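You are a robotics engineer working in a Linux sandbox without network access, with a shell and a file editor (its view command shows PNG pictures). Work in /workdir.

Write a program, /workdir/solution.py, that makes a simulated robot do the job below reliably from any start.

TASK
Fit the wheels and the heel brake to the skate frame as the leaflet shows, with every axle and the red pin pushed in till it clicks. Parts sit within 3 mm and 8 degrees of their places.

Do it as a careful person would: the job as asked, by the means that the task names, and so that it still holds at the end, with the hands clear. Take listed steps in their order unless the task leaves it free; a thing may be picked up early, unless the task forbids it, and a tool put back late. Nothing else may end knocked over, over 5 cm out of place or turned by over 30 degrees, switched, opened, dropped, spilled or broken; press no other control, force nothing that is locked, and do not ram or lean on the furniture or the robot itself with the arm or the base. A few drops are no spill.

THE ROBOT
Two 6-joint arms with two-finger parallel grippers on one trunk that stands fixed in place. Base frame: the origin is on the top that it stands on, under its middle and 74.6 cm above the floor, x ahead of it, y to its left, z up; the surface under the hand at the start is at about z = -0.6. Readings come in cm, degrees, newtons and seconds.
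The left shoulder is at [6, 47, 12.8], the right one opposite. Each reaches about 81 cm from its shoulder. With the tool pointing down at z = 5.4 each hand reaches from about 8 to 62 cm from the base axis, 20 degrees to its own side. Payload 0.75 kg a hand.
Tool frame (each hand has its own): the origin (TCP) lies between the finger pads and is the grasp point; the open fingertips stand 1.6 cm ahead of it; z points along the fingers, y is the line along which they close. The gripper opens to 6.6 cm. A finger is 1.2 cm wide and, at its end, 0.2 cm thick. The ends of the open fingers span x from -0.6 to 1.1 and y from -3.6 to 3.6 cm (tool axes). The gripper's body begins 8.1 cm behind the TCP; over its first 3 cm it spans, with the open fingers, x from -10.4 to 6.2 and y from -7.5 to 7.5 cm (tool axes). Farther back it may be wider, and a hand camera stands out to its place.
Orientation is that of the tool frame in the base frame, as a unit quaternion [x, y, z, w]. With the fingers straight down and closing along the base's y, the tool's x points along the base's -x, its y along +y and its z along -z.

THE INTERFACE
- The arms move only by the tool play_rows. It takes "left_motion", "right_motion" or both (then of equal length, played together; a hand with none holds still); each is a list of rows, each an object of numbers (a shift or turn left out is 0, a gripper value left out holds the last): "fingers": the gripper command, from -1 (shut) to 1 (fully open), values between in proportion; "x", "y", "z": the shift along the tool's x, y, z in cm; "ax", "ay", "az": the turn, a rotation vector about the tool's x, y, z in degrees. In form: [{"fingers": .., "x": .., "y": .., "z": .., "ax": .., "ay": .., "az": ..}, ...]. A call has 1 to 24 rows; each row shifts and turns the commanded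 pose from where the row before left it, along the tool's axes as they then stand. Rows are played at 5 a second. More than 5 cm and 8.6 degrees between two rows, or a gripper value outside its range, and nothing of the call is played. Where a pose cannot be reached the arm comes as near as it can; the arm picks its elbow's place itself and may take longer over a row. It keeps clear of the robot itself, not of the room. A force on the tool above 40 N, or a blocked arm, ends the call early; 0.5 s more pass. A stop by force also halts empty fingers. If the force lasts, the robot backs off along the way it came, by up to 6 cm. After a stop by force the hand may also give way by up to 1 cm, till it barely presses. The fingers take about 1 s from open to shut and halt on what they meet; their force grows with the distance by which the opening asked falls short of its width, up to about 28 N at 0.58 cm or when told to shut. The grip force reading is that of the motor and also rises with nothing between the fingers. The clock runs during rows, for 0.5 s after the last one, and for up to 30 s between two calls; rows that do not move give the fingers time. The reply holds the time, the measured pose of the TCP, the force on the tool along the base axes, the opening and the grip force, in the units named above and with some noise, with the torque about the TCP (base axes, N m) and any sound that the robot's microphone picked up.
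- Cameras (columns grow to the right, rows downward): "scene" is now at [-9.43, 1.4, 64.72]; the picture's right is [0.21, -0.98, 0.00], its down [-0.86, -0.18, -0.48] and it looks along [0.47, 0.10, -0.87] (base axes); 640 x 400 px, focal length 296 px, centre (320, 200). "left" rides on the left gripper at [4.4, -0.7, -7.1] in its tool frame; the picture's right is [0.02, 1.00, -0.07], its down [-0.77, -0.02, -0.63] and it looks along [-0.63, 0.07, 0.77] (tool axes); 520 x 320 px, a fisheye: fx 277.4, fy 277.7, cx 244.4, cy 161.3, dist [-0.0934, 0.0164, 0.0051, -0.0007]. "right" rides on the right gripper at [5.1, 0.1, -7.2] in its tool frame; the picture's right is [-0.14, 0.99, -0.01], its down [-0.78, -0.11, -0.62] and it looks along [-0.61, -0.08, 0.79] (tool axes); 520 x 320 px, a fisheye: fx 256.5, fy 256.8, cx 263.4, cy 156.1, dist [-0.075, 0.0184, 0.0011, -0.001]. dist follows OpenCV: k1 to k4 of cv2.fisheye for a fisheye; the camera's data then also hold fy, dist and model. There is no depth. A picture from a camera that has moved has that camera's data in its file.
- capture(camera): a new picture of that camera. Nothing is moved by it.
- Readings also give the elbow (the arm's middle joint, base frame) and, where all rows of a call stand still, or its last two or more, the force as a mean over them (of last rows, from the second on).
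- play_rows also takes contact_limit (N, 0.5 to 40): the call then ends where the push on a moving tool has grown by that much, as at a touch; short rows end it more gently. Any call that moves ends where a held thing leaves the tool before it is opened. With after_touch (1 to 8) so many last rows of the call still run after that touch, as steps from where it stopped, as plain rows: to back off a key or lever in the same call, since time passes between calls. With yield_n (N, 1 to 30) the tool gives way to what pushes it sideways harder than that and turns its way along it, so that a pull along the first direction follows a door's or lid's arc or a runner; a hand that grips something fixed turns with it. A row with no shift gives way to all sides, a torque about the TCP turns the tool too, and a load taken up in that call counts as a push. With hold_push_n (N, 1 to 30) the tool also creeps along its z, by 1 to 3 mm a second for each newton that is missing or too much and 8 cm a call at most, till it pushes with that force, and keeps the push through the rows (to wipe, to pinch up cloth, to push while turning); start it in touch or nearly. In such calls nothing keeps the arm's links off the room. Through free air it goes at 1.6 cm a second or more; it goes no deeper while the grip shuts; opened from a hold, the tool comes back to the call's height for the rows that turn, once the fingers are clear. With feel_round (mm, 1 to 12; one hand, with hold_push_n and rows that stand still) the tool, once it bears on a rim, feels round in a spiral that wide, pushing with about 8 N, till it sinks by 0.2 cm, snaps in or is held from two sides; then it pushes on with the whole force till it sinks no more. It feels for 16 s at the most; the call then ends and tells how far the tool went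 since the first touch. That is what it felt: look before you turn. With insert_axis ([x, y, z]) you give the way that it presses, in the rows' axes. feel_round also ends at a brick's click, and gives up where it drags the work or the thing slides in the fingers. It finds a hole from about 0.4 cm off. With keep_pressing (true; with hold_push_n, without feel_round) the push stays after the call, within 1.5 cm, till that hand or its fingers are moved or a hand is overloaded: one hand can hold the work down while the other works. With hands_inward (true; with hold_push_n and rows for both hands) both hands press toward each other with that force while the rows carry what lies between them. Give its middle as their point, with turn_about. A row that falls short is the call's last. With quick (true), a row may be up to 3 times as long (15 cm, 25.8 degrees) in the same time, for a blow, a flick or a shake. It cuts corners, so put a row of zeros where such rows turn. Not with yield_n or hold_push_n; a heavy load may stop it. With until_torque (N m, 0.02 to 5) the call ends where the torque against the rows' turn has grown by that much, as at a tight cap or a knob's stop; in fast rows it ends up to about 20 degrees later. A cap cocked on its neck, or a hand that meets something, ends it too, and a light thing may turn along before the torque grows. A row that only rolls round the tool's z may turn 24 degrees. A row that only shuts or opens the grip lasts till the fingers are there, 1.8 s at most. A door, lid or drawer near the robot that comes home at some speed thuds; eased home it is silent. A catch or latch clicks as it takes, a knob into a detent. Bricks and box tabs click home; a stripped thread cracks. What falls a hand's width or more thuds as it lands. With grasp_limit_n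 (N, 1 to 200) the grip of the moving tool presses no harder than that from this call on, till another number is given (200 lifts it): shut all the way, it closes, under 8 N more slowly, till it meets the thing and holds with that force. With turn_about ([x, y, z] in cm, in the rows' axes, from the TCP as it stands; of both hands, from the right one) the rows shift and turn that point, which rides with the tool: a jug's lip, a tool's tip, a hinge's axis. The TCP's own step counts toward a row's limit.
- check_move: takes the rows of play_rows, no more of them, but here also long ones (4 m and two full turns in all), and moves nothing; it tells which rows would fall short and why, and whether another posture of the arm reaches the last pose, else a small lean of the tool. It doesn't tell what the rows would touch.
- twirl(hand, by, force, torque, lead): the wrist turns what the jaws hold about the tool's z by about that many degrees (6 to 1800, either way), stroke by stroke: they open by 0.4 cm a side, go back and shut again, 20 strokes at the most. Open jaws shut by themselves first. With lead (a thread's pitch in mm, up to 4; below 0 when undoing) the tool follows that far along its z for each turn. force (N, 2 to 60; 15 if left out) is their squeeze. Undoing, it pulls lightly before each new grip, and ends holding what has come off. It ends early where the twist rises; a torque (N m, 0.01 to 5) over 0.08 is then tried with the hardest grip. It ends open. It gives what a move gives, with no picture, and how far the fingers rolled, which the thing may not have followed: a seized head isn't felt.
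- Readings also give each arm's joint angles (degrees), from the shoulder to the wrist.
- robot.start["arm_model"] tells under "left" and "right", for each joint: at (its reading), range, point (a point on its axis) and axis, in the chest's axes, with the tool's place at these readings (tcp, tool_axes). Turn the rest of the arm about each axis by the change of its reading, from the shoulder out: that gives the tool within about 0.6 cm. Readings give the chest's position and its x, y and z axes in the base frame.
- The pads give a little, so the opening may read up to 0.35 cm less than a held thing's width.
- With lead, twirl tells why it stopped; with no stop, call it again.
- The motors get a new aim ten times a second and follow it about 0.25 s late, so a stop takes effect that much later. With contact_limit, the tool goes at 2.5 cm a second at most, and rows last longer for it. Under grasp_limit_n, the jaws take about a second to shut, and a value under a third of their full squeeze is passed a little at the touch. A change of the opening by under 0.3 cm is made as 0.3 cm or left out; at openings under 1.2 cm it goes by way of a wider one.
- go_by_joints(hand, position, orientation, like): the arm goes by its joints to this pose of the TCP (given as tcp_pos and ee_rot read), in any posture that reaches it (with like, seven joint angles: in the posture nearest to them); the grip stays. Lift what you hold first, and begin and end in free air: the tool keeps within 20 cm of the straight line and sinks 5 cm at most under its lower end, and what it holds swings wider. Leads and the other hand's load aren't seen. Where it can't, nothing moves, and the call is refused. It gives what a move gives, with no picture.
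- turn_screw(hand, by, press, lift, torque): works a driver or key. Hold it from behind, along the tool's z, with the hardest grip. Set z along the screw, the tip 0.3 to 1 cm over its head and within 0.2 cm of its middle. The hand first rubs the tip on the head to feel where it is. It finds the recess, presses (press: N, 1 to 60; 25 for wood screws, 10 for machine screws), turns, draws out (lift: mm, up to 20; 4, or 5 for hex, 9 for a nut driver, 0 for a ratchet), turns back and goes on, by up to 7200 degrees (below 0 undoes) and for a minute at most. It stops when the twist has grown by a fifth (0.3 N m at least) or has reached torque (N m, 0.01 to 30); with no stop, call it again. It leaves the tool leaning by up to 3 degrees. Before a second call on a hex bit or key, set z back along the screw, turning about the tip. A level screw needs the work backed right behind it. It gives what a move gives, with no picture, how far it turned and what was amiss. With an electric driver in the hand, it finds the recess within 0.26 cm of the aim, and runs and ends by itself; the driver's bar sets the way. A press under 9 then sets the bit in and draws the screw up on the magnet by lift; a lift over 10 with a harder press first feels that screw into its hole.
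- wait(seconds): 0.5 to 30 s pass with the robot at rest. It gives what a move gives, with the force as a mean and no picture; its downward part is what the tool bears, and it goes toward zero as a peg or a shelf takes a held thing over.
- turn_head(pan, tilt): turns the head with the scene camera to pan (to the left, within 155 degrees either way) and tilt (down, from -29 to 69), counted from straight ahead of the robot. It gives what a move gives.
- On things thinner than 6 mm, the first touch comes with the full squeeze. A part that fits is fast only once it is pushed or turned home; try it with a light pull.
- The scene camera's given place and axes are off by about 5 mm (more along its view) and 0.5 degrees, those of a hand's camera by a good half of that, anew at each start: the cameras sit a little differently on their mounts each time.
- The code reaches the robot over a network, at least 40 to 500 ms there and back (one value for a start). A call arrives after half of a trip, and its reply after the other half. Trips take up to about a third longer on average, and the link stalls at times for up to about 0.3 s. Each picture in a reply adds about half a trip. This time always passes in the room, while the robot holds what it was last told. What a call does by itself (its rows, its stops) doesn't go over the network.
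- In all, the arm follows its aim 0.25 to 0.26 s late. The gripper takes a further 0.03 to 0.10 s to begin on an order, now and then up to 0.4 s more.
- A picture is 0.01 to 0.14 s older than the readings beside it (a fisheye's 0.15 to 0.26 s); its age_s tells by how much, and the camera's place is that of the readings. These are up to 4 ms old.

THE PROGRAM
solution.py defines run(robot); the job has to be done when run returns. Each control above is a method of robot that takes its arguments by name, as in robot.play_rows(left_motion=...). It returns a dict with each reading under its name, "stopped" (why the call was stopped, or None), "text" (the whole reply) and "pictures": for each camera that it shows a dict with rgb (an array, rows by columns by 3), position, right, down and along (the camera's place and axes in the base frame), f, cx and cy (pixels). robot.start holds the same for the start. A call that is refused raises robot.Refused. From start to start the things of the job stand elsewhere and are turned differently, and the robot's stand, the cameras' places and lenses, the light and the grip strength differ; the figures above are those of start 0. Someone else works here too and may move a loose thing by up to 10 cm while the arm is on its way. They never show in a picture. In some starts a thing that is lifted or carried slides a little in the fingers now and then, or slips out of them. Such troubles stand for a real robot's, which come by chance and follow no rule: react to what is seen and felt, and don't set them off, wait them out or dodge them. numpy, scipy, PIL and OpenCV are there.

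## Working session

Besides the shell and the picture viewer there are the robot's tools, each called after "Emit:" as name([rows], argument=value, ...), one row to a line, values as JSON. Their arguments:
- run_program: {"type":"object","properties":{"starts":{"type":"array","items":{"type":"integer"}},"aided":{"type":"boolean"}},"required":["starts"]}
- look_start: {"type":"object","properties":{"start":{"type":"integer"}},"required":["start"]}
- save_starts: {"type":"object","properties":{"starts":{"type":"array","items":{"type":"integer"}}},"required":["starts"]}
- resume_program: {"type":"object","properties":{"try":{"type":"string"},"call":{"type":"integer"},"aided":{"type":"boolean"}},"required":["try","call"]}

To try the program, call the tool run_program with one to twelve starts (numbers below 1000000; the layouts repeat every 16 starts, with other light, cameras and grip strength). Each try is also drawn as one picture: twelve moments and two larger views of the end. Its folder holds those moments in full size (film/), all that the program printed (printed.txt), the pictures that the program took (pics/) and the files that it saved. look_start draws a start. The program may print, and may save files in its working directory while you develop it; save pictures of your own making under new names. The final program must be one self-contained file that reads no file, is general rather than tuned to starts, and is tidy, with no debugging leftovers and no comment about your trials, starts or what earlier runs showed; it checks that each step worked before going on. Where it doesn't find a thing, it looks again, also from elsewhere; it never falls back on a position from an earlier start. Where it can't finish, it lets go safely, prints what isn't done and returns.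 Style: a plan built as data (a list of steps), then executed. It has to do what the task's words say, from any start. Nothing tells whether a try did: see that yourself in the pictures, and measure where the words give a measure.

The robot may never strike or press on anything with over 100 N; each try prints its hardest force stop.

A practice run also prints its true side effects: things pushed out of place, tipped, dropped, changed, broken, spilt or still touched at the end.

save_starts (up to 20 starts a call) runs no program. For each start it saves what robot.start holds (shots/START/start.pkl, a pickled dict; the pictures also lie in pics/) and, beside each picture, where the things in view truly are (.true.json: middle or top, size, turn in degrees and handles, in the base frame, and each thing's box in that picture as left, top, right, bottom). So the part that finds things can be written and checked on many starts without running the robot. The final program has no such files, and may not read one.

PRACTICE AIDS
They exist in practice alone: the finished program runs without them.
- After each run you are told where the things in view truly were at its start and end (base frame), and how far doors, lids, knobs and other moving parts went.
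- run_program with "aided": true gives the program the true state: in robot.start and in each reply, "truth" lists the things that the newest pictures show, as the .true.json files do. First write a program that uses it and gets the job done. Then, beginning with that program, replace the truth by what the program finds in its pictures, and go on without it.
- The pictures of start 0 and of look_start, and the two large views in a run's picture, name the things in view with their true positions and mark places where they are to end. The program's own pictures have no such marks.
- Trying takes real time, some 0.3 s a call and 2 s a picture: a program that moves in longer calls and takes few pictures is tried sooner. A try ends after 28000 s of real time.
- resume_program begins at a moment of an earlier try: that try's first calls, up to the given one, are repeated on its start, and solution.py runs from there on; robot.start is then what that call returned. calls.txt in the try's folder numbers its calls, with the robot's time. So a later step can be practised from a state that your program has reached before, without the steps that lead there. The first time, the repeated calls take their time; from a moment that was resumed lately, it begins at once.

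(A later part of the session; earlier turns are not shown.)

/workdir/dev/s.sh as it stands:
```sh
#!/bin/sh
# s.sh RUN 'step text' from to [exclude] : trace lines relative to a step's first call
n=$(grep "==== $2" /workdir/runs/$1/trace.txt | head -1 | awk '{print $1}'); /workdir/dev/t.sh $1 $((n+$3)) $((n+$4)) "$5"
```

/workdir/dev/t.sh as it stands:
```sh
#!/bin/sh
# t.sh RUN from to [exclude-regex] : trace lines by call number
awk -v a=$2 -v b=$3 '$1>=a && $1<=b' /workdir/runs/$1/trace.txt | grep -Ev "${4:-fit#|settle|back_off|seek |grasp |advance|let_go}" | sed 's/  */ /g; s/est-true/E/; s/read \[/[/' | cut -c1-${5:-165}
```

```bash
cd /workdir && dev/s.sh 025_start12 'brake pad' 1 18 'settle|travel|seek|grasp|back_off' | cut -c1-130; dev/s.sh 025_start13 'brake pad' 1 34 'settle|travel|seek|grasp|back_off|advance' | cut -c1-150;  dev/s.sh 025_start13 'brake pad' 70 130 'settle|travel|seek|grasp|back_off|advance' | grep -B4 'not where' | cut -c1-150
```

```text
 412 sightings: #262 brake pad 2.13 at 47.18 -24.99 -0.71 up 0.00 -0.00 1.00 E -0.10 0.22 0.09 yaw -0.7 tilt 90/90
 414 sightings: #263 brake pad 1.97 at 47.27 -25.01 -0.68 up -0.00 -0.00 1.00 E -0.00 0.20 0.12 yaw -0.9 tilt 90/90
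 414 handiest: right [ 47.3 -25. -0.7] tilt pick 0 place 1 width 3.6 to [ 38.3 -19.8 5.3] up [ 0. -0. 1.]
 417 fit#264 refit share 0.84 seen 96 mix 0.6 col 0.95
 417 locate: brake pad 47.18 -25.04 -0.76 E -0.10 0.18 0.04 yaw -0.6 tilt 90/90
 419 fit#265 refit share 0.11 seen 15 mix 2.2 col 0.00
 419 TROUBLE the brake pad is not where it was
 421 slide: miss 0.02 0.05 -0.38 force 0 [-0.67, -0.38, -4.08]
 424 sightings: #266 brake pad 2.01 at 52.03 -27.31 -0.71 up 0.00 -0.00 1.00 E -0.15 0.21 0.09 yaw 0.1 tilt 90/90
 426 sightings: #267 brake pad 2.05 at 52.24 -27.18 -0.66 up 0.00 -0.00 1.00 E 0.08 0.31 0.13 yaw 0.6 tilt 90/90
 426 handiest: right [ 52.2 -27.2 -0.7] tilt pick 0 place 1 width 3.0 to [ 38.3 -19.8 5.3] up [ 0. -0. 1.]
 411 sightings: #248 brake pad 1.87 at 47.35 -27.99 -0.98 up -0.00 0.00 1.00 E 0.57 -0.34 0.02 yaw 0.2 tilt 90/90
 413 sightings: #249 brake pad 1.93 at 47.34 -28.07 -0.87 up 0.00 -0.00 1.00 E 0.57 -0.43 0.12 yaw -0.5 tilt 90/90
 413 handiest: right [ 47.3 -28.1 -0.9] tilt pick 15 place 15 width 3.0 to [36. -9. 5.1] up [0. 0. 1.]
 418 fit#250 refit share 0.86 seen 63 mix 1.8 col 0.96
 418 locate: brake pad 47.20 -28.07 -1.21 E 0.44 -0.44 -0.21 yaw 0.8 tilt 90/90
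 420 fit#251 refit share 0.89 seen 84 mix 1.1 col 0.96
 420 locate: brake pad 47.20 -28.06 -1.43 E 0.43 -0.42 -0.43 yaw 0.5 tilt 90/90
 422 fit#252 refit share 0.89 seen 111 mix 0.1 col 0.93
 422 locate: brake pad 47.22 -28.05 -1.43 E 0.45 -0.41 -0.43 yaw 0.5 tilt 90/90
 424 set_gap: 0.00 -> 2.81 (33 N)
 425 slide: miss -0.02 -0.17 -0.14 force 0 [-0.16, -0.82, -4.69]
 426 fit#253 <genexpr> share 0.61 seen 70 mix 1.0 
 426 fit#254 <genexpr> share 0.63 seen 70 mix 0.2 
 426 check: at 12.27 -18.39 -2.65 0.36 0.43 170.14 | hand 0.11 -0.01 -0.05 -0.10 0.56 0.08 gap 2.81 E 0.48 -0.49 -0.49 yaw 0.3 tilt 91/90
 430 fit#255 update share 0.82 seen 266 mix 1.2 
 430 fit#256 refit share 0.82 seen 90 mix 0.4 col 0.50
 430 fit#257 <genexpr> share 0.52 seen 60 mix 0.5 
 430 fit#258 <genexpr> share 0.58 seen 66 mix 0.9 
 430 check: at 0.28 0.20 3.98 -0.27 -0.72 -0.13 | hand 0.10 -0.02 -0.06 -0.10 0.88 -0.07 gap 2.81 E 0.57 -0.16 -0.34 yaw -0.0 tilt 89/89
 432 fit#259 update share 0.80 seen 251 mix 0.7 
 432 fit#260 refit share 0.89 seen 125 mix 0.5 col 0.47
 432 fit#261 <genexpr> share 0.55 seen 54 mix 1.3 
 432 fit#262 <genexpr> share 0.58 seen 67 mix 0.6 
 432 check: at 0.09 -0.05 2.26 -1.36 -0.02 0.37 | hand 0.13 -0.03 -0.07 -0.25 1.78 -0.35 gap 2.81 E 0.60 -0.15 -0.38 yaw 0.5 tilt 90/90
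 435 slide: miss -0.05 0.03 0.04 force 0 [1.11, -0.25, 2.23]
 436 fit#263 update share 0.85 seen 256 mix 0.9 
 436 fit#264 refit share 0.90 seen 145 mix 0.9 col 0.47
 436 fit#265 <genexpr> share 0.67 seen 76 mix 1.1 
 436 fit#266 <genexpr> share 0.80 seen 72 mix 0.5 
 436 check: at -0.02 -0.01 1.53 -1.15 0.87 -0.10 | hand 0.11 -0.04 -0.06 -1.13 3.09 -0.24 gap 2.81 E 0.50 -0.19 -0.42 yaw 0.1 tilt 90/91
 437 slide: miss 0.05 -0.02 0.10 force 0 [7.89, 9.12, 0.16]
 438 fit#267 update share 0.82 seen 252 mix 0.5 
 438 fit#268 refit share 0.79 seen 149 mix 1.1 col 0.60
 438 fit#269 <genexpr> share 0.44 seen 38 mix 0.3 
 438 fit#270 <genexpr> share 0.69 seen 60 mix 1.6 
 438 check: at 0.03 -0.34 0.63 -1.40 1.21 0.50 | hand 0.46 -0.06 -0.50 -2.57 4.52 -0.88 gap 2.81 E 0.57 -0.39 0.16 yaw 0.7 tilt 89/91
 439 slide: miss -0.02 -0.35 0.46 force 2 [3.88, 4.41, 5.92]
 440 fit#271 update share 0.79 seen 249 mix 0.6 
 440 fit#272 refit share 0.84 seen 150 mix 1.1 col 0.40
 440 fit#273 <genexpr> share 0.72 seen 63 mix 0.7 
 440 fit#274 <genexpr> share 0.71 seen 82 mix 0.5 
 440 check: at 0.04 -0.35 0.55 -0.57 -0.06 0.45 | hand 0.46 -0.08 -0.53 -2.59 4.79 -1.01 gap 2.81 E 0.55 -0.41 0.19 yaw 0.4 tilt 87/90
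 441 slide: miss -0.01 -0.30 0.43 force 3 [1.91, 0.65, 15.1]
 442 fit#275 update share 0.77 seen 243 mix 0.6 
 442 fit#276 refit share 0.83 seen 140 mix 0.5 col 0.43
 442 fit#277 <genexpr> share 0.70 seen 62 mix 1.0 
 442 fit#278 <genexpr> share 0.70 seen 62 mix 0.4 
 442 check: at 0.06 -0.30 0.54 -0.08 -0.31 0.25 | hand 0.51 -0.08 -0.58 -2.61 4.71 -0.88 gap 2.83 E 0.56 -0.39 0.27 yaw 0.2 tilt 87/89
 442 feel_round [0.12]
 502 handiest: right [ 47.1 -28. -0.8] tilt pick 16 place 15 width 3.0 to [36. -8.9 5. ] up [ 0. -0. 1.]
 506 fit#327 refit share 0.88 seen 73 mix 2.0 col 0.87
 506 locate: brake pad 46.98 -28.11 -1.18 E 0.49 -0.40 -0.19 yaw 0.6 tilt 90/90
 508 fit#328 refit share 0.09 seen 8 mix 2.9 col 0.00
 508 TROUBLE the brake pad is not where it was
```

```bash
cd /workdir && wc -l src/*.py && ls dev runs 2>/dev/null | head -80
```

```text
   84 src/a_geom.py
  184 src/b_shapes.py
  102 src/c_models.py
  336 src/d_vision.py
  225 src/e_things.py
  266 src/f_arm.py
   60 src/g_calibration.py
  287 src/h_bench.py
  362 src/i_job.py
 1906 total
dev:
D.pkl
V.pkl
acc.py
ba0.py
base0.py
build.sh
e1.py
e2.py
e3.py
e4.py
e5.py
e6.py
errfit.py
fake.py
frames.py
hook.py
mont.py
plans.py
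pm.py
resight.py
s.sh
scene1.pkl
scene10.pkl
scene4.pkl
scene6.pkl
scene8.pkl
scenes.py
show.py
slides.py
sub.py
t.sh
tools.py
x_all.py
x_probe.py
x_wheels.py
zoom.py

runs:
002_start3
003_start0
004_start2
005_start2
006_start1
006_start10
006_start4
006_start6
006_start8
007_start3
007_start7
007_start9
008_start3
009_start3
010_start3
012_start0
012_start6
013_start6
014_start6
015_start4
015_start6
015_start7
016_start6
017_start1
017_start2
017_start4
017_start8
018_start0
018_start4
019_start0
019_start4
020_start11
020_start12
020_start5
021_start11
022_start1
022_start11
022_start14
022_start3
023_start11
024_start11
```

```bash
cd /workdir && cat src/h_bench.py
```

```text
# ---------------------------------------------------------------- the bench

class Room:
    """Obstacles for one arm, and the ways past them."""

    def __init__(self, arm, obstacles, gap, load=None):
        self.arm, self.obstacles, self.gap = arm, obstacles, gap
        self.load = carry(load.local, load.shape.skin[0][:50]) if load else np.zeros((0, 3))

    def clearance(self, angles):
        middles, radii = self.arm.balls(angles, min(self.gap, Arm.WIDEST))
        middles = np.vstack([middles, carry(self.arm.chain.tool(angles), self.load)])
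        return (self.obstacles.distance(middles) - np.pad(radii, (0, len(self.load)))).min()

    def cost(self, tools, room=1.0):
        """How awkward these poses are, with this much room wanted; infinite if one can't be taken."""
        tilt = angle_between(tools[0][:3, 2], -Z)
        if tilt > 100:
            return np.inf
        arm = self.arm
        angles = np.array([arm.chain.angles(tool) for tool in tools])
        margin = arm.chain.margin(angles - arm.offsets)
        if margin < 0 or np.ptp(angles, axis=0).max() > 60:
            return np.inf
        clearance = min(map(self.clearance, angles)) / room
        standoff = arm.chain.standoff(angles[0] - arm.offsets, self.gap)
        if clearance < 0.1 or standoff < -0.6:
            return np.inf
        mishaps = sum(norm(angles - mishap, axis=1).min() < 8 for mishap in arm.mishaps)
        return ((tilt / 35) ** 2 + (angles[0, 5] / 200) ** 2 + 1 / min(clearance, 1) + 2 * mishaps
                + 4 * max(1 - margin / 25, 0) ** 2 + 8 * max(1 - standoff / 1.5, 0) ** 2)

    def raised(self, angles, height):
        """The posture with the arm swung up at the shoulder, till the tool is about that high."""
        reach = self.arm.chain.tool(angles)[:3, 3] - self.arm.chain.shoulder
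        rise = height - reach[2] - self.arm.chain.shoulder[2]
        straight_up = self.arm.chain.angles(shift(Z * rise) @ self.arm.chain.tool(angles))
        if self.arm.chain.margin(straight_up) > 5 and np.abs(straight_up - angles).max() < 70:
            return straight_up
        return angles - np.eye(6)[1] * np.degrees(rise / norm(reach[:2]))

    def rounded(self, corners):
        """A smooth path by these postures, and how much room it lacks at its worst, as a share of the room wanted."""
        path = np.array(corners)
        for _ in range(4):
            cuts = np.stack([0.8 * path[:-1] + 0.2 * path[1:], 0.2 * path[:-1] + 0.8 * path[1:]], 1)
            path = np.vstack([corners[0], cuts.reshape(-1, 6), corners[-1]])
        marks = np.r_[0, np.cumsum(self.arm.lengths(path))]
        places = np.linspace(0, marks[-1], int(marks[-1] / 1.5) + 2)
        path = np.transpose([np.interp(places, marks, joint) for joint in path.T])
        if self.arm.chain.margin(path) < min(self.arm.chain.margin(path[[0, -1]]), 0) - 1:
            return path, np.inf
        gaps = np.array([self.clearance(angles) for angles in path])
        wanted = np.minimum(np.minimum(gaps[0] + 0.2 * places, gaps[-1] + 0.2 * places[::-1]) - 0.3, 2.2)
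        return path, ((wanted - gaps) / np.maximum(wanted, 0.4)).max()

    def route(self, goal):
        """Joint angles along the first usual way that keeps well off everything; else the best one is bent about."""
        now, home, random = self.arm.angles, self.arm.home, np.random.default_rng(0)
        top = max(self.arm.chain.tool(angles)[2, 3] for angles in (now, goal))
        tucked = [np.r_[angles[0], 5, 95, home[3:]] for angles in (now, goal)]
        usual = [[]] + [[self.raised(now, top + rise), *between, self.raised(goal, top + rise)]
                        for between in ([], tucked) for rise in (2, 5, 9, 14, 20)]
        least, best, bent = np.inf, None, usual[-1]
        for stops in usual + [None] * 150:
            stops = bent + random.normal(0, random.uniform(3, 15), np.shape(bent)) if stops is None else stops
            path, lack = self.rounded([now, *stops, goal])
            if lack < least:
                least, best, bent = lack, path, stops if len(stops) else np.linspace(now, goal, 4)[1:3]
            if least <= 0:
                break
        if least > 0.65:
            raise Trouble(f"no free way for the {self.arm.side} arm")
        return best


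class Bench:
    """The arms and the things on the table: finds the things, and moves the arms among them."""

    HEAD_TURNS = [(5, 54), (28, 55), (-25, 55), (0, 68), (0, 42)]
    TABLE_LEVEL = -0.5

    def __init__(self, robot):
        self.link = Link(robot)
        self.arms = [Arm(self.link, side) for side in ("left", "right")]
        self.frame, rack, rest = Frame("skate frame", frame_shape()), make_rack(), make_rest()
        self.parts = [Holder("brake holder", holder_shape()), Pad("brake pad", pad_shape()), *rack.parts, *rest.parts]
        self.things = [self.frame, Thing("leaflet", leaflet_shape()), rack, rest, *self.parts]
        self.calibration = None
        self.body = rod(ORIGIN, np.array(robot.start["pictures"]["scene"]["position"]), 3) + rod(-Z, 2.5 * Z, 6.5)
        self.body += join(rod(arm.chain.shoulder - 14 * Z, arm.chain.shoulder + 3 * Z, 8) for arm in self.arms)
        for wheel in rack.parts:
            wheel.nests += [(self.frame, shift(0, y, AXLE_HEIGHT)) for y in np.linspace(*AXLE_PLACES[::3], 13)]

    @property
    def level(self):
        return self.frame.pose[2, 3] if self.frame.found else self.TABLE_LEVEL

    def load(self, arm):
        return next((part for part in self.parts if part.bearer is arm), None)

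    def others(self, *without):
        return join(thing.shape.at(thing.pose) for thing in self.things if thing.found and thing not in without)

    def screen(self, thing):
        """What may hide a thing."""
        hands = join(fingers(arm.gap).bulk().at(arm.pose) for arm in self.arms)
        return self.others(thing, *thing.contents) + hands

    def room(self, arm, gap=None, without=None):
        """The arm's room with what it holds, or for its bare hand at a part."""
        load = None if without else self.load(arm)
        wide = (-200, 200)
        bounds = Shape(solids=[Solid(grid(wide, wide, (-200, self.level))), Solid(grid(wide, (-200, -66), wide))])
        return Room(arm, self.others(load, without) + self.body + bounds, arm.gap if gap is None else gap, load)

    def travel(self, arm, goal):
        angles = goal if goal.ndim == 1 else arm.chain.angles(goal)
        if np.abs(angles - arm.angles).max() > 0.5:
            arm.follow(arm.paced(self.room(arm).route(angles), 2.5 if self.load(arm) else 4))

    def park(self, *arms):
        for arm in arms:
            if not arm.parked:
                self.travel(arm, arm.home)

    def go(self, arm, goal):
        self.park(*(other for other in self.arms if other is not arm))
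        self.travel(arm, goal)

    def viewpoints(self, arm, point, distance, screen, yaw=None, sights=()):
        """Poses of the tool that show a point, with their costs; along about that yaw or one of those sights."""
        room, eye = self.room(arm, arm.WIDEST), arm.mount[:3, 3]
        aim = shift(-eye - distance * unit(FINGERTIP + 0.5 * X - eye))
        outward = point - arm.chain.shoulder
        facing, play = (heading(outward), 90) if yaw is None else (yaw, 20)
        for swing, lean in itertools.product(range(-90, 91, 15), range(-30, 61, 10)):
            tool = shift(point) @ turn(lean * unit(np.cross(outward, Z))) @ turn(Z * (facing + swing)) @ DOWN
            for tool in (tool @ turn(pitch * Y) @ aim for pitch in ((0, -25) if sights else (0,))):
                astray = min((angle_between(point - carry(tool, eye), sight) for sight in sights), default=0)
                hidden = screen.hides(point + grid((-1, 1), (-1, 1), 0.5), carry(tool, eye)).mean()
                yield room.cost([tool], 15) + (swing / play) ** 2 + (astray / 12) ** 2 + 8 * hidden, arm, tool

    def look_from(self, viewpoints):
        cost, arm, tool = min(viewpoints, key=lambda entry: entry[0] + entry[1].parked)
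        if cost == np.inf:
            raise Trouble("there is no place to look from")
        self.go(arm, tool)
        arm.open()
        return arm.look()

    def look_at(self, thing, point, sights=()):
        screen = self.others(thing, *thing.contents)
        return self.look_from(entry for arm in self.arms
                              for entry in self.viewpoints(arm, point, thing.viewed_from, screen, sights=sights))

    def overview(self, pan, tilt):
        """A picture of the scene camera, lined up by the skate frame once that is known."""
        self.park(*self.arms)
        self.link.call("turn_head", pan=pan, tilt=tilt)
        view = self.link.view("scene")
        if self.frame.found:
            fit = view.fit(self.frame.shape, self.frame.pose, leeway(view.pose, 0.7, 0.5), self.screen(self.frame))
            view.pose = self.frame.pose @ inv(fit.pose) @ view.pose
        return view

    def sightings(self, thing, view):
        """Where a thing may be in a picture: a score and a pose for each place, the best first."""
        screen, shape = self.screen(thing), thing.whole()
        lookout = Lookout(view, screen, self.level)

        def sighting(guess, flat):
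            guess = thing.lying(guess, self.level) if flat else guess
            play = ((0.6, 0.6, 0.1 if view.arm else 0.3), (0.5, 0.5, 2.5 + 15 / shape.size)) if flat else (0.7, 12)
            fit = view.fit(shape, guess, leeway(shift(carry(guess, shape.middle)), *play), screen)
            gaps = screen.distance(carry(fit.pose, shape.skin[0]))
            if fit.share < 0.35 or (gaps < 0).mean() > 0.25:
                return 0, fit.pose, flat
            height = 0 if flat else thing.height(fit.pose, self.level)
            likely = 0.05 * flat + 0.05 * (thing.tilt(fit.pose, thing.postures[0]) < 20)
            likely -= 0.3 * abs(np.clip(min(height, max(gaps.min(), 0)), -0.8, 0.8))
            score = fit.merit + view.coloured(shape, fit.pose, screen) + thing.marked(view, fit.pose)
            sight = carry(fit.pose, shape.middle) - view.eye
            frame = shift(-min(height, 0) * sight / sight[2]) @ fit.pose
            return score + likely - lookout.belied(shape.bulk().at(frame)) / fit.seen, frame, flat

        found = [sighting(guess, True) for guess in lookout.spot(shape, thing.postures, False, 4)]
        if thing.found:
            found.append(sighting(thing.pose, thing.lies_flat(self.level)))
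        if thing.fallen:
            nests = [nest for nest in thing.nest_poses() if view.coloured(shape, nest, screen) > 0.5]
            found += [sighting(guess, False) for guess in lookout.spot(shape, thing.postures, True, 8) + nests]
        for _, frame, flat in sorted(found, key=itemgetter(0))[-2:]:
            found += [sighting(guess, flat) for guess in thing.alike(frame)]
        found = sorted(((score, frame) for score, frame, _ in found if score > 0.9), key=itemgetter(0), reverse=True)
        return [found[index] for index in distinct(np.array([carry(frame, shape.middle) for _, frame in found]), 4, 3)]

    def find(self, thing, view, least):
        """Takes a thing's pose from a picture, if it shows there well enough; tells whether it does."""
        score, frame = next(iter(self.sightings(thing, view)), (0, None))
        if score > least:
            if thing is self.frame:
                self.calibration = Calibration(self.arms, frame)
            thing.put(frame, self.calibration)
            if thing.contents:
                thing.sort(view)
        return score > least

    def survey(self):
        """Looks round with the scene camera till it has seen everything, or at least the frame."""
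        for pan, tilt in self.HEAD_TURNS:
            view = self.overview(pan, tilt)
            if self.frame.found or self.find(self.frame, view, 1.25):
                if all([thing.bearer or self.find(thing, view, 1.05) for thing in self.things]):
                    return
        if not self.frame.found:
            raise Trouble("can't find the skate frame")

    def leads(self, thing):
        """Where to look for a thing: where it was last, where the scene camera sees its like, all over the table."""
        if thing.local is not None:
            yield thing.middle if thing.found else np.r_[thing.last_seen[:2], self.level + 3]
        for pan, tilt in self.HEAD_TURNS[:3]:
            for _, frame in self.sightings(thing, self.overview(pan, tilt)):
                yield carry(frame, thing.shape.middle)
        yield from carry(self.frame.pose, grid((6, -7, -20, 18), (0, 14, -14, 28, -28, 42, -42), 2))

    def confirm(self, thing, point):
        """Looks at a point, then at where the thing showed; tells whether two pictures agree on its place."""
        for looks in range(4):
            if not self.find(thing, self.look_at(thing, point, thing.sights() if looks else ()), thing.proof if looks else 1.15):
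                break
            if looks and norm(thing.middle - point) < 2.5:
                return True
            point = thing.middle
        return False

    def seek(self, thing):
        """Looks for a thing with the hands' cameras, wherever it may be."""
        visited = []
        for point in self.leads(thing):
            if all(norm(point - other) > 4 for other in visited):
                visited.append(point)
                with suppress(Trouble):
                    thing.seen_close = self.confirm(thing, point)
                if thing.seen_close:
                    return
                thing.lose()
        raise Hopeless(f"can't find the {thing.name}")

    def see_frame(self, arm, view):
        return self.calibration.see_frame(arm, view, self.frame.shape, self.screen(self.frame))

    def calibrate(self, arm):
        """Shows a hand's camera its own fingers, and the frame from several sides."""
        side = np.sign(arm.chain.shoulder[1])
        good = 0
        for place, yaw, distance in ((8, -70, 30), (11, 0, 21), (3, -90, 19), (0, -10, 19), (8, -45, 25), (10, -110, 22)):
            point = carry(self.frame.pose, (0, side * place - 2, 4))
            view = self.look_from(self.viewpoints(arm, point, distance, Shape(), heading(self.frame.pose[:, 0]) + side * yaw))
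            self.calibration.see_fingers(arm, view)
            good += self.see_frame(arm, view)
            if good == 4:
                return
        raise Trouble(f"the {arm.side} camera doesn't make out the frame")

    def refit(self, thing, view, shifts, turns):
        """Corrects a thing's pose by a picture; tells whether it was there."""
        screen, shape = self.screen(thing), thing.whole()
        fit = view.fit(shape, thing.pose, leeway(shift(thing.pose[:3, 3]), shifts, turns), screen)
        if fit.share < 0.5 or view.coloured(shape, fit.pose, screen) < 0.35:
            return False
        thing.put(fit.pose)
        return True

    def locate(self, part, view):
        """Corrects a loose part's pose, and its stand's; what isn't there any more counts as lost."""
        base = part.unit
        tilt = 0.4 if base.lies_flat(self.level) else 4
        if not self.refit(base, view, (0.3, 0.3, 0.2), (tilt, tilt, 2.5)):
            base.lose()
        elif base is not part and not self.refit(part, view, (0.2, 0.2, 0.1), 2):
            part.lose()
        if not part.found:
            raise Trouble(f"the {part.name} is not where it was")
```

```bash
cd /workdir && cat src/i_job.py
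```

```text
# ---------------------------------------------------------------- the job

class Step:
    """One line of the leaflet: which part goes where on which thing."""

    def __init__(self, part, where, onto, seat):
        self.part, self.where, self.onto, self.seat = part, where, onto, seat

    def __str__(self):
        return f"{self.part} {self.where}"


def make_plan():
    wheels = zip((4, 3, 2, 1), ("white", "orange", "orange", "white"))
    hub = {number: shift(0, y, AXLE_HEIGHT) for number, y in enumerate(AXLE_PLACES, 1)}
    return [*(Step(f"{colour} wheel", f"into place {number}", "skate frame", hub[number]) for number, colour in wheels),
            *(Step("gold axle", f"through wheel {number}", "skate frame", hub[number] @ shift(-FRAME_SIDE * X))
              for number in (1, 2, 3)),
            Step("brake holder", "onto the heel", "skate frame", HOLDER_SEAT),
            Step("black axle", "through the holder and wheel 4", "skate frame", hub[4] @ shift(-HOLDER_SIDE * X)),
            Step("brake pad", "into the holder", "brake holder", shift(POCKET_FLOOR * Z)),
            Step("red pin", "through the holder and the pad", "brake holder", shift(-HOLDER_SIDE, 0, PIN_HEIGHT))]


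class Hold:
    """A part in one arm's grip: the tool's pose on it where it is taken, and where it is put."""

    HOVER = shift(1.5, 0, -6.5)
    LIFT = shift(4 * Z)
    CLEAR = shift(-3 * Z)
    GAP_TO_LEAVE = 0.8

    def __init__(self, bench, part, arm, grip):
        self.bench, self.part, self.arm, self.grip = bench, part, arm, grip
        self.pick = self.place = self.origin = self.target = None
        self.tries_left = 0

    @classmethod
    def handiest(cls, bench, parts, targets):
        """The hold that best suits both a part and a target, if there is one.

        A target is a cost, a pose for the part and the shift from there to where the part comes from.
        """
        best, least = None, np.inf
        for part, arm in itertools.product(parts, bench.arms):
            room = bench.room(arm, without=part)
            for grip in part.grips:
                holds = [twin @ grip.pose for twin in part.twins]
                room.gap = grip.width + grip.spare
                picks = [grip.cost + room.cost([tool, tool @ cls.HOVER, cls.LIFT @ tool]) for tool in part.pose @ holds]
                room.gap = grip.width + cls.GAP_TO_LEAVE
                for cost, target, back in targets:
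                    if min(picks) + cost + 1 < least:
                        places = [cost + room.cost([tool, back @ tool, tool @ cls.CLEAR]) for tool in target @ holds]
                        if min(picks) + min(places) < least:
                            best, least = cls(bench, part, arm, grip), min(picks) + min(places)
                            best.pick, best.place, best.target = holds[np.argmin(picks)], holds[np.argmin(places)], target
        return best

    def grasp(self):
        bench, arm, part = self.bench, self.arm, self.part
        arm.set_gap(self.grip.width + self.grip.spare)
        bench.go(arm, part.pose @ self.pick @ self.HOVER)
        for back, within in ((2.8, 0.2), (0, 0.12), (0, 0.1)):
            before = part.pose
            bench.locate(part, arm.look())
            change = difference(part.pose, before)
            if norm(change[:3]) > 0.4 + 0.5 * back or norm(change[3:]) > 10:
                raise Trouble(f"the {part.name} has moved")
            arm.settle(part.pose @ self.pick @ shift(-back * Z), within)
        if self.grip.sink is not None:
            arm.bear_on(part.pose @ self.pick, (part.pose @ self.pick @ inv(self.grip.pose))[:3, :3] @ self.grip.sink)
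        slip = difference(inv(arm.pose) @ part.pose @ self.pick, SAME) * [1, 0, 1, 0, 1, 0]
        arm.set_gap(0)
        if abs(arm.gap + 0.15 - self.grip.width) > 0.45:
            part.lose()
            raise arm.mishap(f"the fingers missed the {part.name}")
        bearer, part.bearer, part.local = part.bearer, arm, moved(SAME, slip) @ inv(self.place)
        if isinstance(part, Wheel) and isinstance(bearer, Stand) and bearer.contents:
            self.draw_out(bearer)
        self.origin = arm.pose, part.height(part.pose, 0), bearer
        arm.slide(self.LIFT @ arm.pose, 0.6, ORIGIN)
        self.check(arm.look())

    def draw_out(self, rack):
        """Draws the rack a little way by this wheel, if another stands too near the arm's foot to be taken."""
        arm, before = self.arm, self.arm.pose
        nearest = min(((wheel.middle - arm.chain.shoulder) * (X + Y) for wheel in rack.contents), key=norm)
        if norm(nearest) < 15:
            arm.slide(shift(min(16 - norm(nearest), 3) * unit(nearest) + 0.15 * Z) @ before, 0.3, ORIGIN)
            rack.put(shift(difference(arm.pose, before)[:3] * (X + Y)) @ rack.pose)

    @property
    def empty(self):
        return self.arm.gap < self.grip.width - 0.7

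    def check(self, view):
        """Sees how the part sits in the fingers."""
        arm, part = self.arm, self.part
        if self.empty:
            raise Trouble(f"the {part.name} slipped out of the fingers")
        firm, slid = (view.fit(part.shape, part.pose, leeway(arm.pose @ shift(FINGERTIP), *play), self.bench.screen(part))
                      for play in (((0.08, 0.03, 0.08), (0.7, 0.8, 0.7)), ((0.4, 0.03, 0.4), (3, 10, 3))))
        fit = slid if slid.merit > firm.merit + 0.08 + 0.008 * norm(difference(slid.pose, firm.pose)[3:]) else firm
        if fit.share > 0.45:
            part.put(fit.pose)

    def let_go(self, frame, bearer):
        self.part.put(frame, bearer)
        self.arm.set_gap(self.grip.width + self.GAP_TO_LEAVE)
        self.arm.slide(self.arm.pose @ self.CLEAR, 0.8, ORIGIN)

    def set_down(self, frame, bearer):
        """Lowers the part to a pose, or as near to it as the hand has room for, and lets go."""
        arm, part = self.arm, self.part
        self.bench.go(arm, self.LIFT @ frame @ inv(part.local))
        self.check(arm.look())
        room = self.bench.room(arm, without=part)
        tools = [shift(height * Z) @ frame @ inv(part.local) for height in np.linspace(0, 2.2, 12)]
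        lowest = next((tool for tool in tools if room.clearance(arm.chain.angles(tool)) > 0.1), tools[-1])
        arm.settle(tools[-1], 0.15)
        arm.slide(lowest, 0.2, -Z)
        part.seen_close = False
        self.let_go(frame, bearer)

    def put_back(self):
        tool, level, bearer = self.origin
        self.set_down(self.part.lying(tool @ self.part.local, level), bearer)


class Fitter:
    """Carries out one step of the plan."""

    TRIES = 7
    TOLERANCE = (0.3, 8)

    def __init__(self, bench, step):
        self.bench, self.step = bench, step
        self.base = next(thing for thing in bench.things if thing.name == step.onto)
        self.parts = [part for part in bench.parts if part.name == step.part and part.bearer is not self.base]
        self.hold = None
        self.clicks_before = np.inf

    @property
    def part(self):
        return self.parts[0]

    @property
    def held(self):
        return isinstance(self.part.bearer, Arm)

    @property
    def clicked(self):
        return self.bench.link.clicks > self.clicks_before

    @property
    def way(self):
        return self.seat()[:3, :3] @ self.part.way

    def seat(self, distance=0):
        """The part's pose at this distance before its seat."""
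        return self.base.pose @ self.step.seat @ shift(-distance * self.part.way)

    def goal(self, distance):
        return self.seat(distance) @ inv(self.part.local)

    def outstanding(self):
        return difference(self.seat(), self.part.pose)[:3] @ self.way

    def misfit(self, frame):
        """How far a pose of the part is from its seat, in cm and in degrees."""
        misses = [difference(frame @ twin, self.seat()) for twin in self.part.twins]
        return norm(np.reshape(misses, (-1, 2, 3)), axis=2).min(axis=0)

    def stopovers(self):
        """Targets on free spots of the table, which cost the less the more they are like the seat."""
        bench, part = self.bench, self.part
        spots = grid(range(14, 50, 3), range(-36, 37, 3), bench.level + 1)
        spots = spots[(bench.others(part) + bench.body).distance(spots) > 2 * part.shape.size]
        spots = spots[np.argsort(norm(spots - self.seat()[:3, 3], axis=1))]
        for spot, posture, yaw in itertools.product(spots[distinct(spots, 10, 5)], part.postures, range(0, 360, 30)):
            target = part.lying(standing(spot, yaw) @ posture @ shift(-part.shape.middle), bench.level)
            yield self.misfit(target) @ (0.1, 0.2), target, Hold.LIFT
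        if isinstance(part, Wheel):
            rivals = join(other.shape.bulk().at(other.pose) for other in bench.parts if other.found and other is not part)
            for nest, height in itertools.product(part.nest_poses(), (0.3, 1.9, 2.3)):
                target = shift(height * Z) @ nest
                if rivals.distance(carry(nest, part.shape.skin[0])).min() > 0.1:
                    yield 2 * height + 0.3 * min(self.misfit(nest)[0], 5), target, Hold.LIFT

    def fetch(self):
        """Takes the part up; where no grip suits the seat too, it is first laid down better."""
        bench = self.bench
        for _ in range(5):
            if not self.part.unit.seen_close:
                bench.seek(self.part.unit)
            if all(self.misfit(self.part.pose) < self.TOLERANCE):
                return self.part.put(self.part.pose, self.base)
            direct = Hold.handiest(bench, self.parts, [(0, self.seat(), shift(-self.part.free[0] * self.way))])
            self.hold = direct or Hold.handiest(bench, self.parts, sorted(self.stopovers(), key=itemgetter(0)))
            if not self.hold:
                break
            self.parts, self.hold.tries_left = [self.hold.part], 2 if direct else 0
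            self.hold.grasp()
            if direct:
                return
            self.hold.set_down(self.hold.target, bench.calibration)
        self.part.unit.seen_close = False
        raise Trouble(f"no hand can take the {self.part.name} to its place")

    def watch(self):
        view = self.hold.arm.look()
        self.bench.see_frame(self.hold.arm, view)
        if self.base is not self.bench.frame:
            self.bench.refit(self.base, view, 0.04, 0.25)
        self.hold.check(view)

    def feel_round(self, reach):
        """Circles outward and back, bearing lightly on what is in the way."""
        arm = self.hold.arm
        middle = self.goal(max(self.outstanding() - 0.45, -0.15))
        across = np.linalg.svd([self.way])[2][1:]
        radii = reach * np.interp(np.arange(44), (0, 24, 38, 43), (0.2, 1, 0.5, 0))
        phases = np.radians(40) * np.arange(44)
        offsets = (radii * [np.cos(phases), np.sin(phases)]).T @ across
        arm.follow([arm.chain.angles(shift(offset) @ middle) for offset in offsets], ORIGIN)

    def advance(self, distance):
        """Moves the part on through a tight place, feeling for it where the part sits up."""
        for reach, force in ((0, 0), (0, 1.5), (0, 3), (0.12, 1.5), (0.22, 1.5), (0.32, 3)):
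            if reach:
                self.feel_round(reach)
            self.hold.arm.slide(self.goal(distance), 0.25, force * self.way)
            self.watch()
            if self.outstanding() < distance + 0.25:
                return
        raise self.hold.arm.mishap(f"the {self.part.name} doesn't go in")

    def push(self, arm, home, short, hardest):
        """Pushes the tool towards a pose till it is that short of it or the part clicks; harder where it stalls."""
        force, left, lasting = 0, difference(home, arm.pose)[:3] @ self.way, arm.strength(home, self.way)
        while left > short and force <= hardest and not self.clicked:
            arm.slide(shift((0.5 - left) * self.way) @ home, 0.25, min(force, lasting) * self.way)
            if force > lasting + 1 and not self.clicked:
                arm.surge((force - lasting) * self.way)
            before, left = left, difference(home, arm.pose)[:3] @ self.way
            force += 2.5 * (before - left < 0.3)
        arm.slide(arm.pose, force=ORIGIN)

    def insert(self):
        arm, part = self.hold.arm, self.part
        self.hold.tries_left -= 1
        self.bench.go(arm, self.goal(part.free[0]))
        self.watch()
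        arm.settle(self.goal(part.free[1]), 0.15, self.way)
        self.watch()
        arm.settle(self.goal(part.free[1]), 0.07, self.way)
        self.clicks_before = self.bench.link.clicks
        for distance in part.tight:
            self.advance(distance)
        if part.clicks:
            self.push(arm, self.goal(0), 0.8, 10)
        self.hold.let_go(self.seat(self.outstanding() * part.clicks), self.base)
        self.inspect(arm)

    def press_home(self):
        """Presses on a pin's head with the shut fingers of the hand that is better placed for it."""
        bench, options, out = self.bench, [], self.outstanding()
        for arm in bench.arms:
            room = bench.room(arm, 0, self.part)
            for press in self.part.presses:
                poses = [self.seat(out + 1.5) @ press, self.seat() @ press]
                options.append((room.cost(poses) - min(arm.strength(poses[1], self.way), 30), arm, press))
        cost, arm, press = min(options, key=itemgetter(0))
        if cost == np.inf:
            raise Hopeless(f"no hand can press on the {self.part.name}")
        bench.go(arm, self.seat(out + 1.5) @ press)
        bench.see_frame(arm, arm.look())
        arm.set_gap(0)
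        arm.settle(self.seat(out + 0.5) @ press, 0.15, self.way)
        with suppress(Trouble):
            self.push(arm, self.seat() @ press, -0.5, 36)
        left = difference(self.seat() @ press, arm.pose)[:3] @ self.way
        self.part.put(self.seat(0 if self.clicked else np.clip(left, 0.2, out)))
        arm.slide(self.seat(out + 1.5) @ press, 0.6, ORIGIN)
        self.inspect(arm)

    def inspect(self, arm):
        """Sees how the part sits: from where the hand is, else from elsewhere."""
        bench, part = self.bench, self.part
        arm.open()
        for sight in (None, (1, 0, -1), (1, 0.7, -1.5), (1, -0.7, -1.5)):
            view = bench.look_at(part, part.middle, [bench.frame.pose[:3, :3] @ sight]) if sight else arm.look()
            bench.see_frame(view.arm, view)
            if bench.refit(part, view, 0.2, 2):
                return
        if not self.clicked:
            part.lose()
            raise Trouble(f"the {part.name} is not in its place")

    def verify(self):
        if self.part.clicks and not self.clicked:
            raise Trouble(f"the {self.part.name} hasn't clicked")
        if not self.part.clicks and any(self.misfit(self.part.pose) > self.TOLERANCE):
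            self.part.put(self.part.pose, self.bench.calibration)
            self.part.seen_close = True
            raise Trouble(f"the {self.part.name} doesn't sit right")

    def back_off(self):
        """Brings the hand at work out into free air, with the part if it still holds it."""
        bench = self.bench
        if self.held and self.hold.empty:
            self.part.lose()
        for arm in bench.arms:
            with suppress(Trouble):
                if self.part.bearer is arm:
                    if self.misfit(self.part.pose)[0] < self.part.free[1]:
                        arm.slide(self.goal(self.part.free[0]), 0.4, ORIGIN)
                elif not arm.parked:
                    arm.set_gap(arm.gap + Hold.GAP_TO_LEAVE)
                    arm.slide(arm.pose @ Hold.CLEAR, 0.8, ORIGIN)

    def give_up(self):
        if self.held:
            with suppress(Trouble):
                self.hold.put_back()

    def carry_out(self):
        """Goes on from wherever the part is, till it sits."""
        for tries_left in reversed(range(self.TRIES)):
            try:
                if self.held and not self.hold.tries_left:
                    self.hold.put_back()
                if not self.held and self.part.bearer is not self.base:
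                    self.fetch()
                if self.held:
                    self.insert()
                if self.part.clicks and not self.clicked:
                    self.press_home()
                return self.verify()
            except Trouble as trouble:
                self.back_off()
                if isinstance(trouble, Hopeless) or not tries_left:
                    self.give_up()
                    raise
                print(f"{self.step}: {trouble}; trying again")


def run(robot):
    bench, plan = Bench(robot), make_plan()
    try:
        bench.survey()
        for arm in reversed(bench.arms):
            bench.calibrate(arm)
        while plan:
            Fitter(bench, plan[0]).carry_out()
            print("Done:", plan.pop(0))
    except Trouble as trouble:
        print(f"Stopped: {trouble}. Not done:", "; ".join(map(str, plan)))
    for arm in bench.arms:
        with suppress(Trouble):
            bench.park(arm)
```

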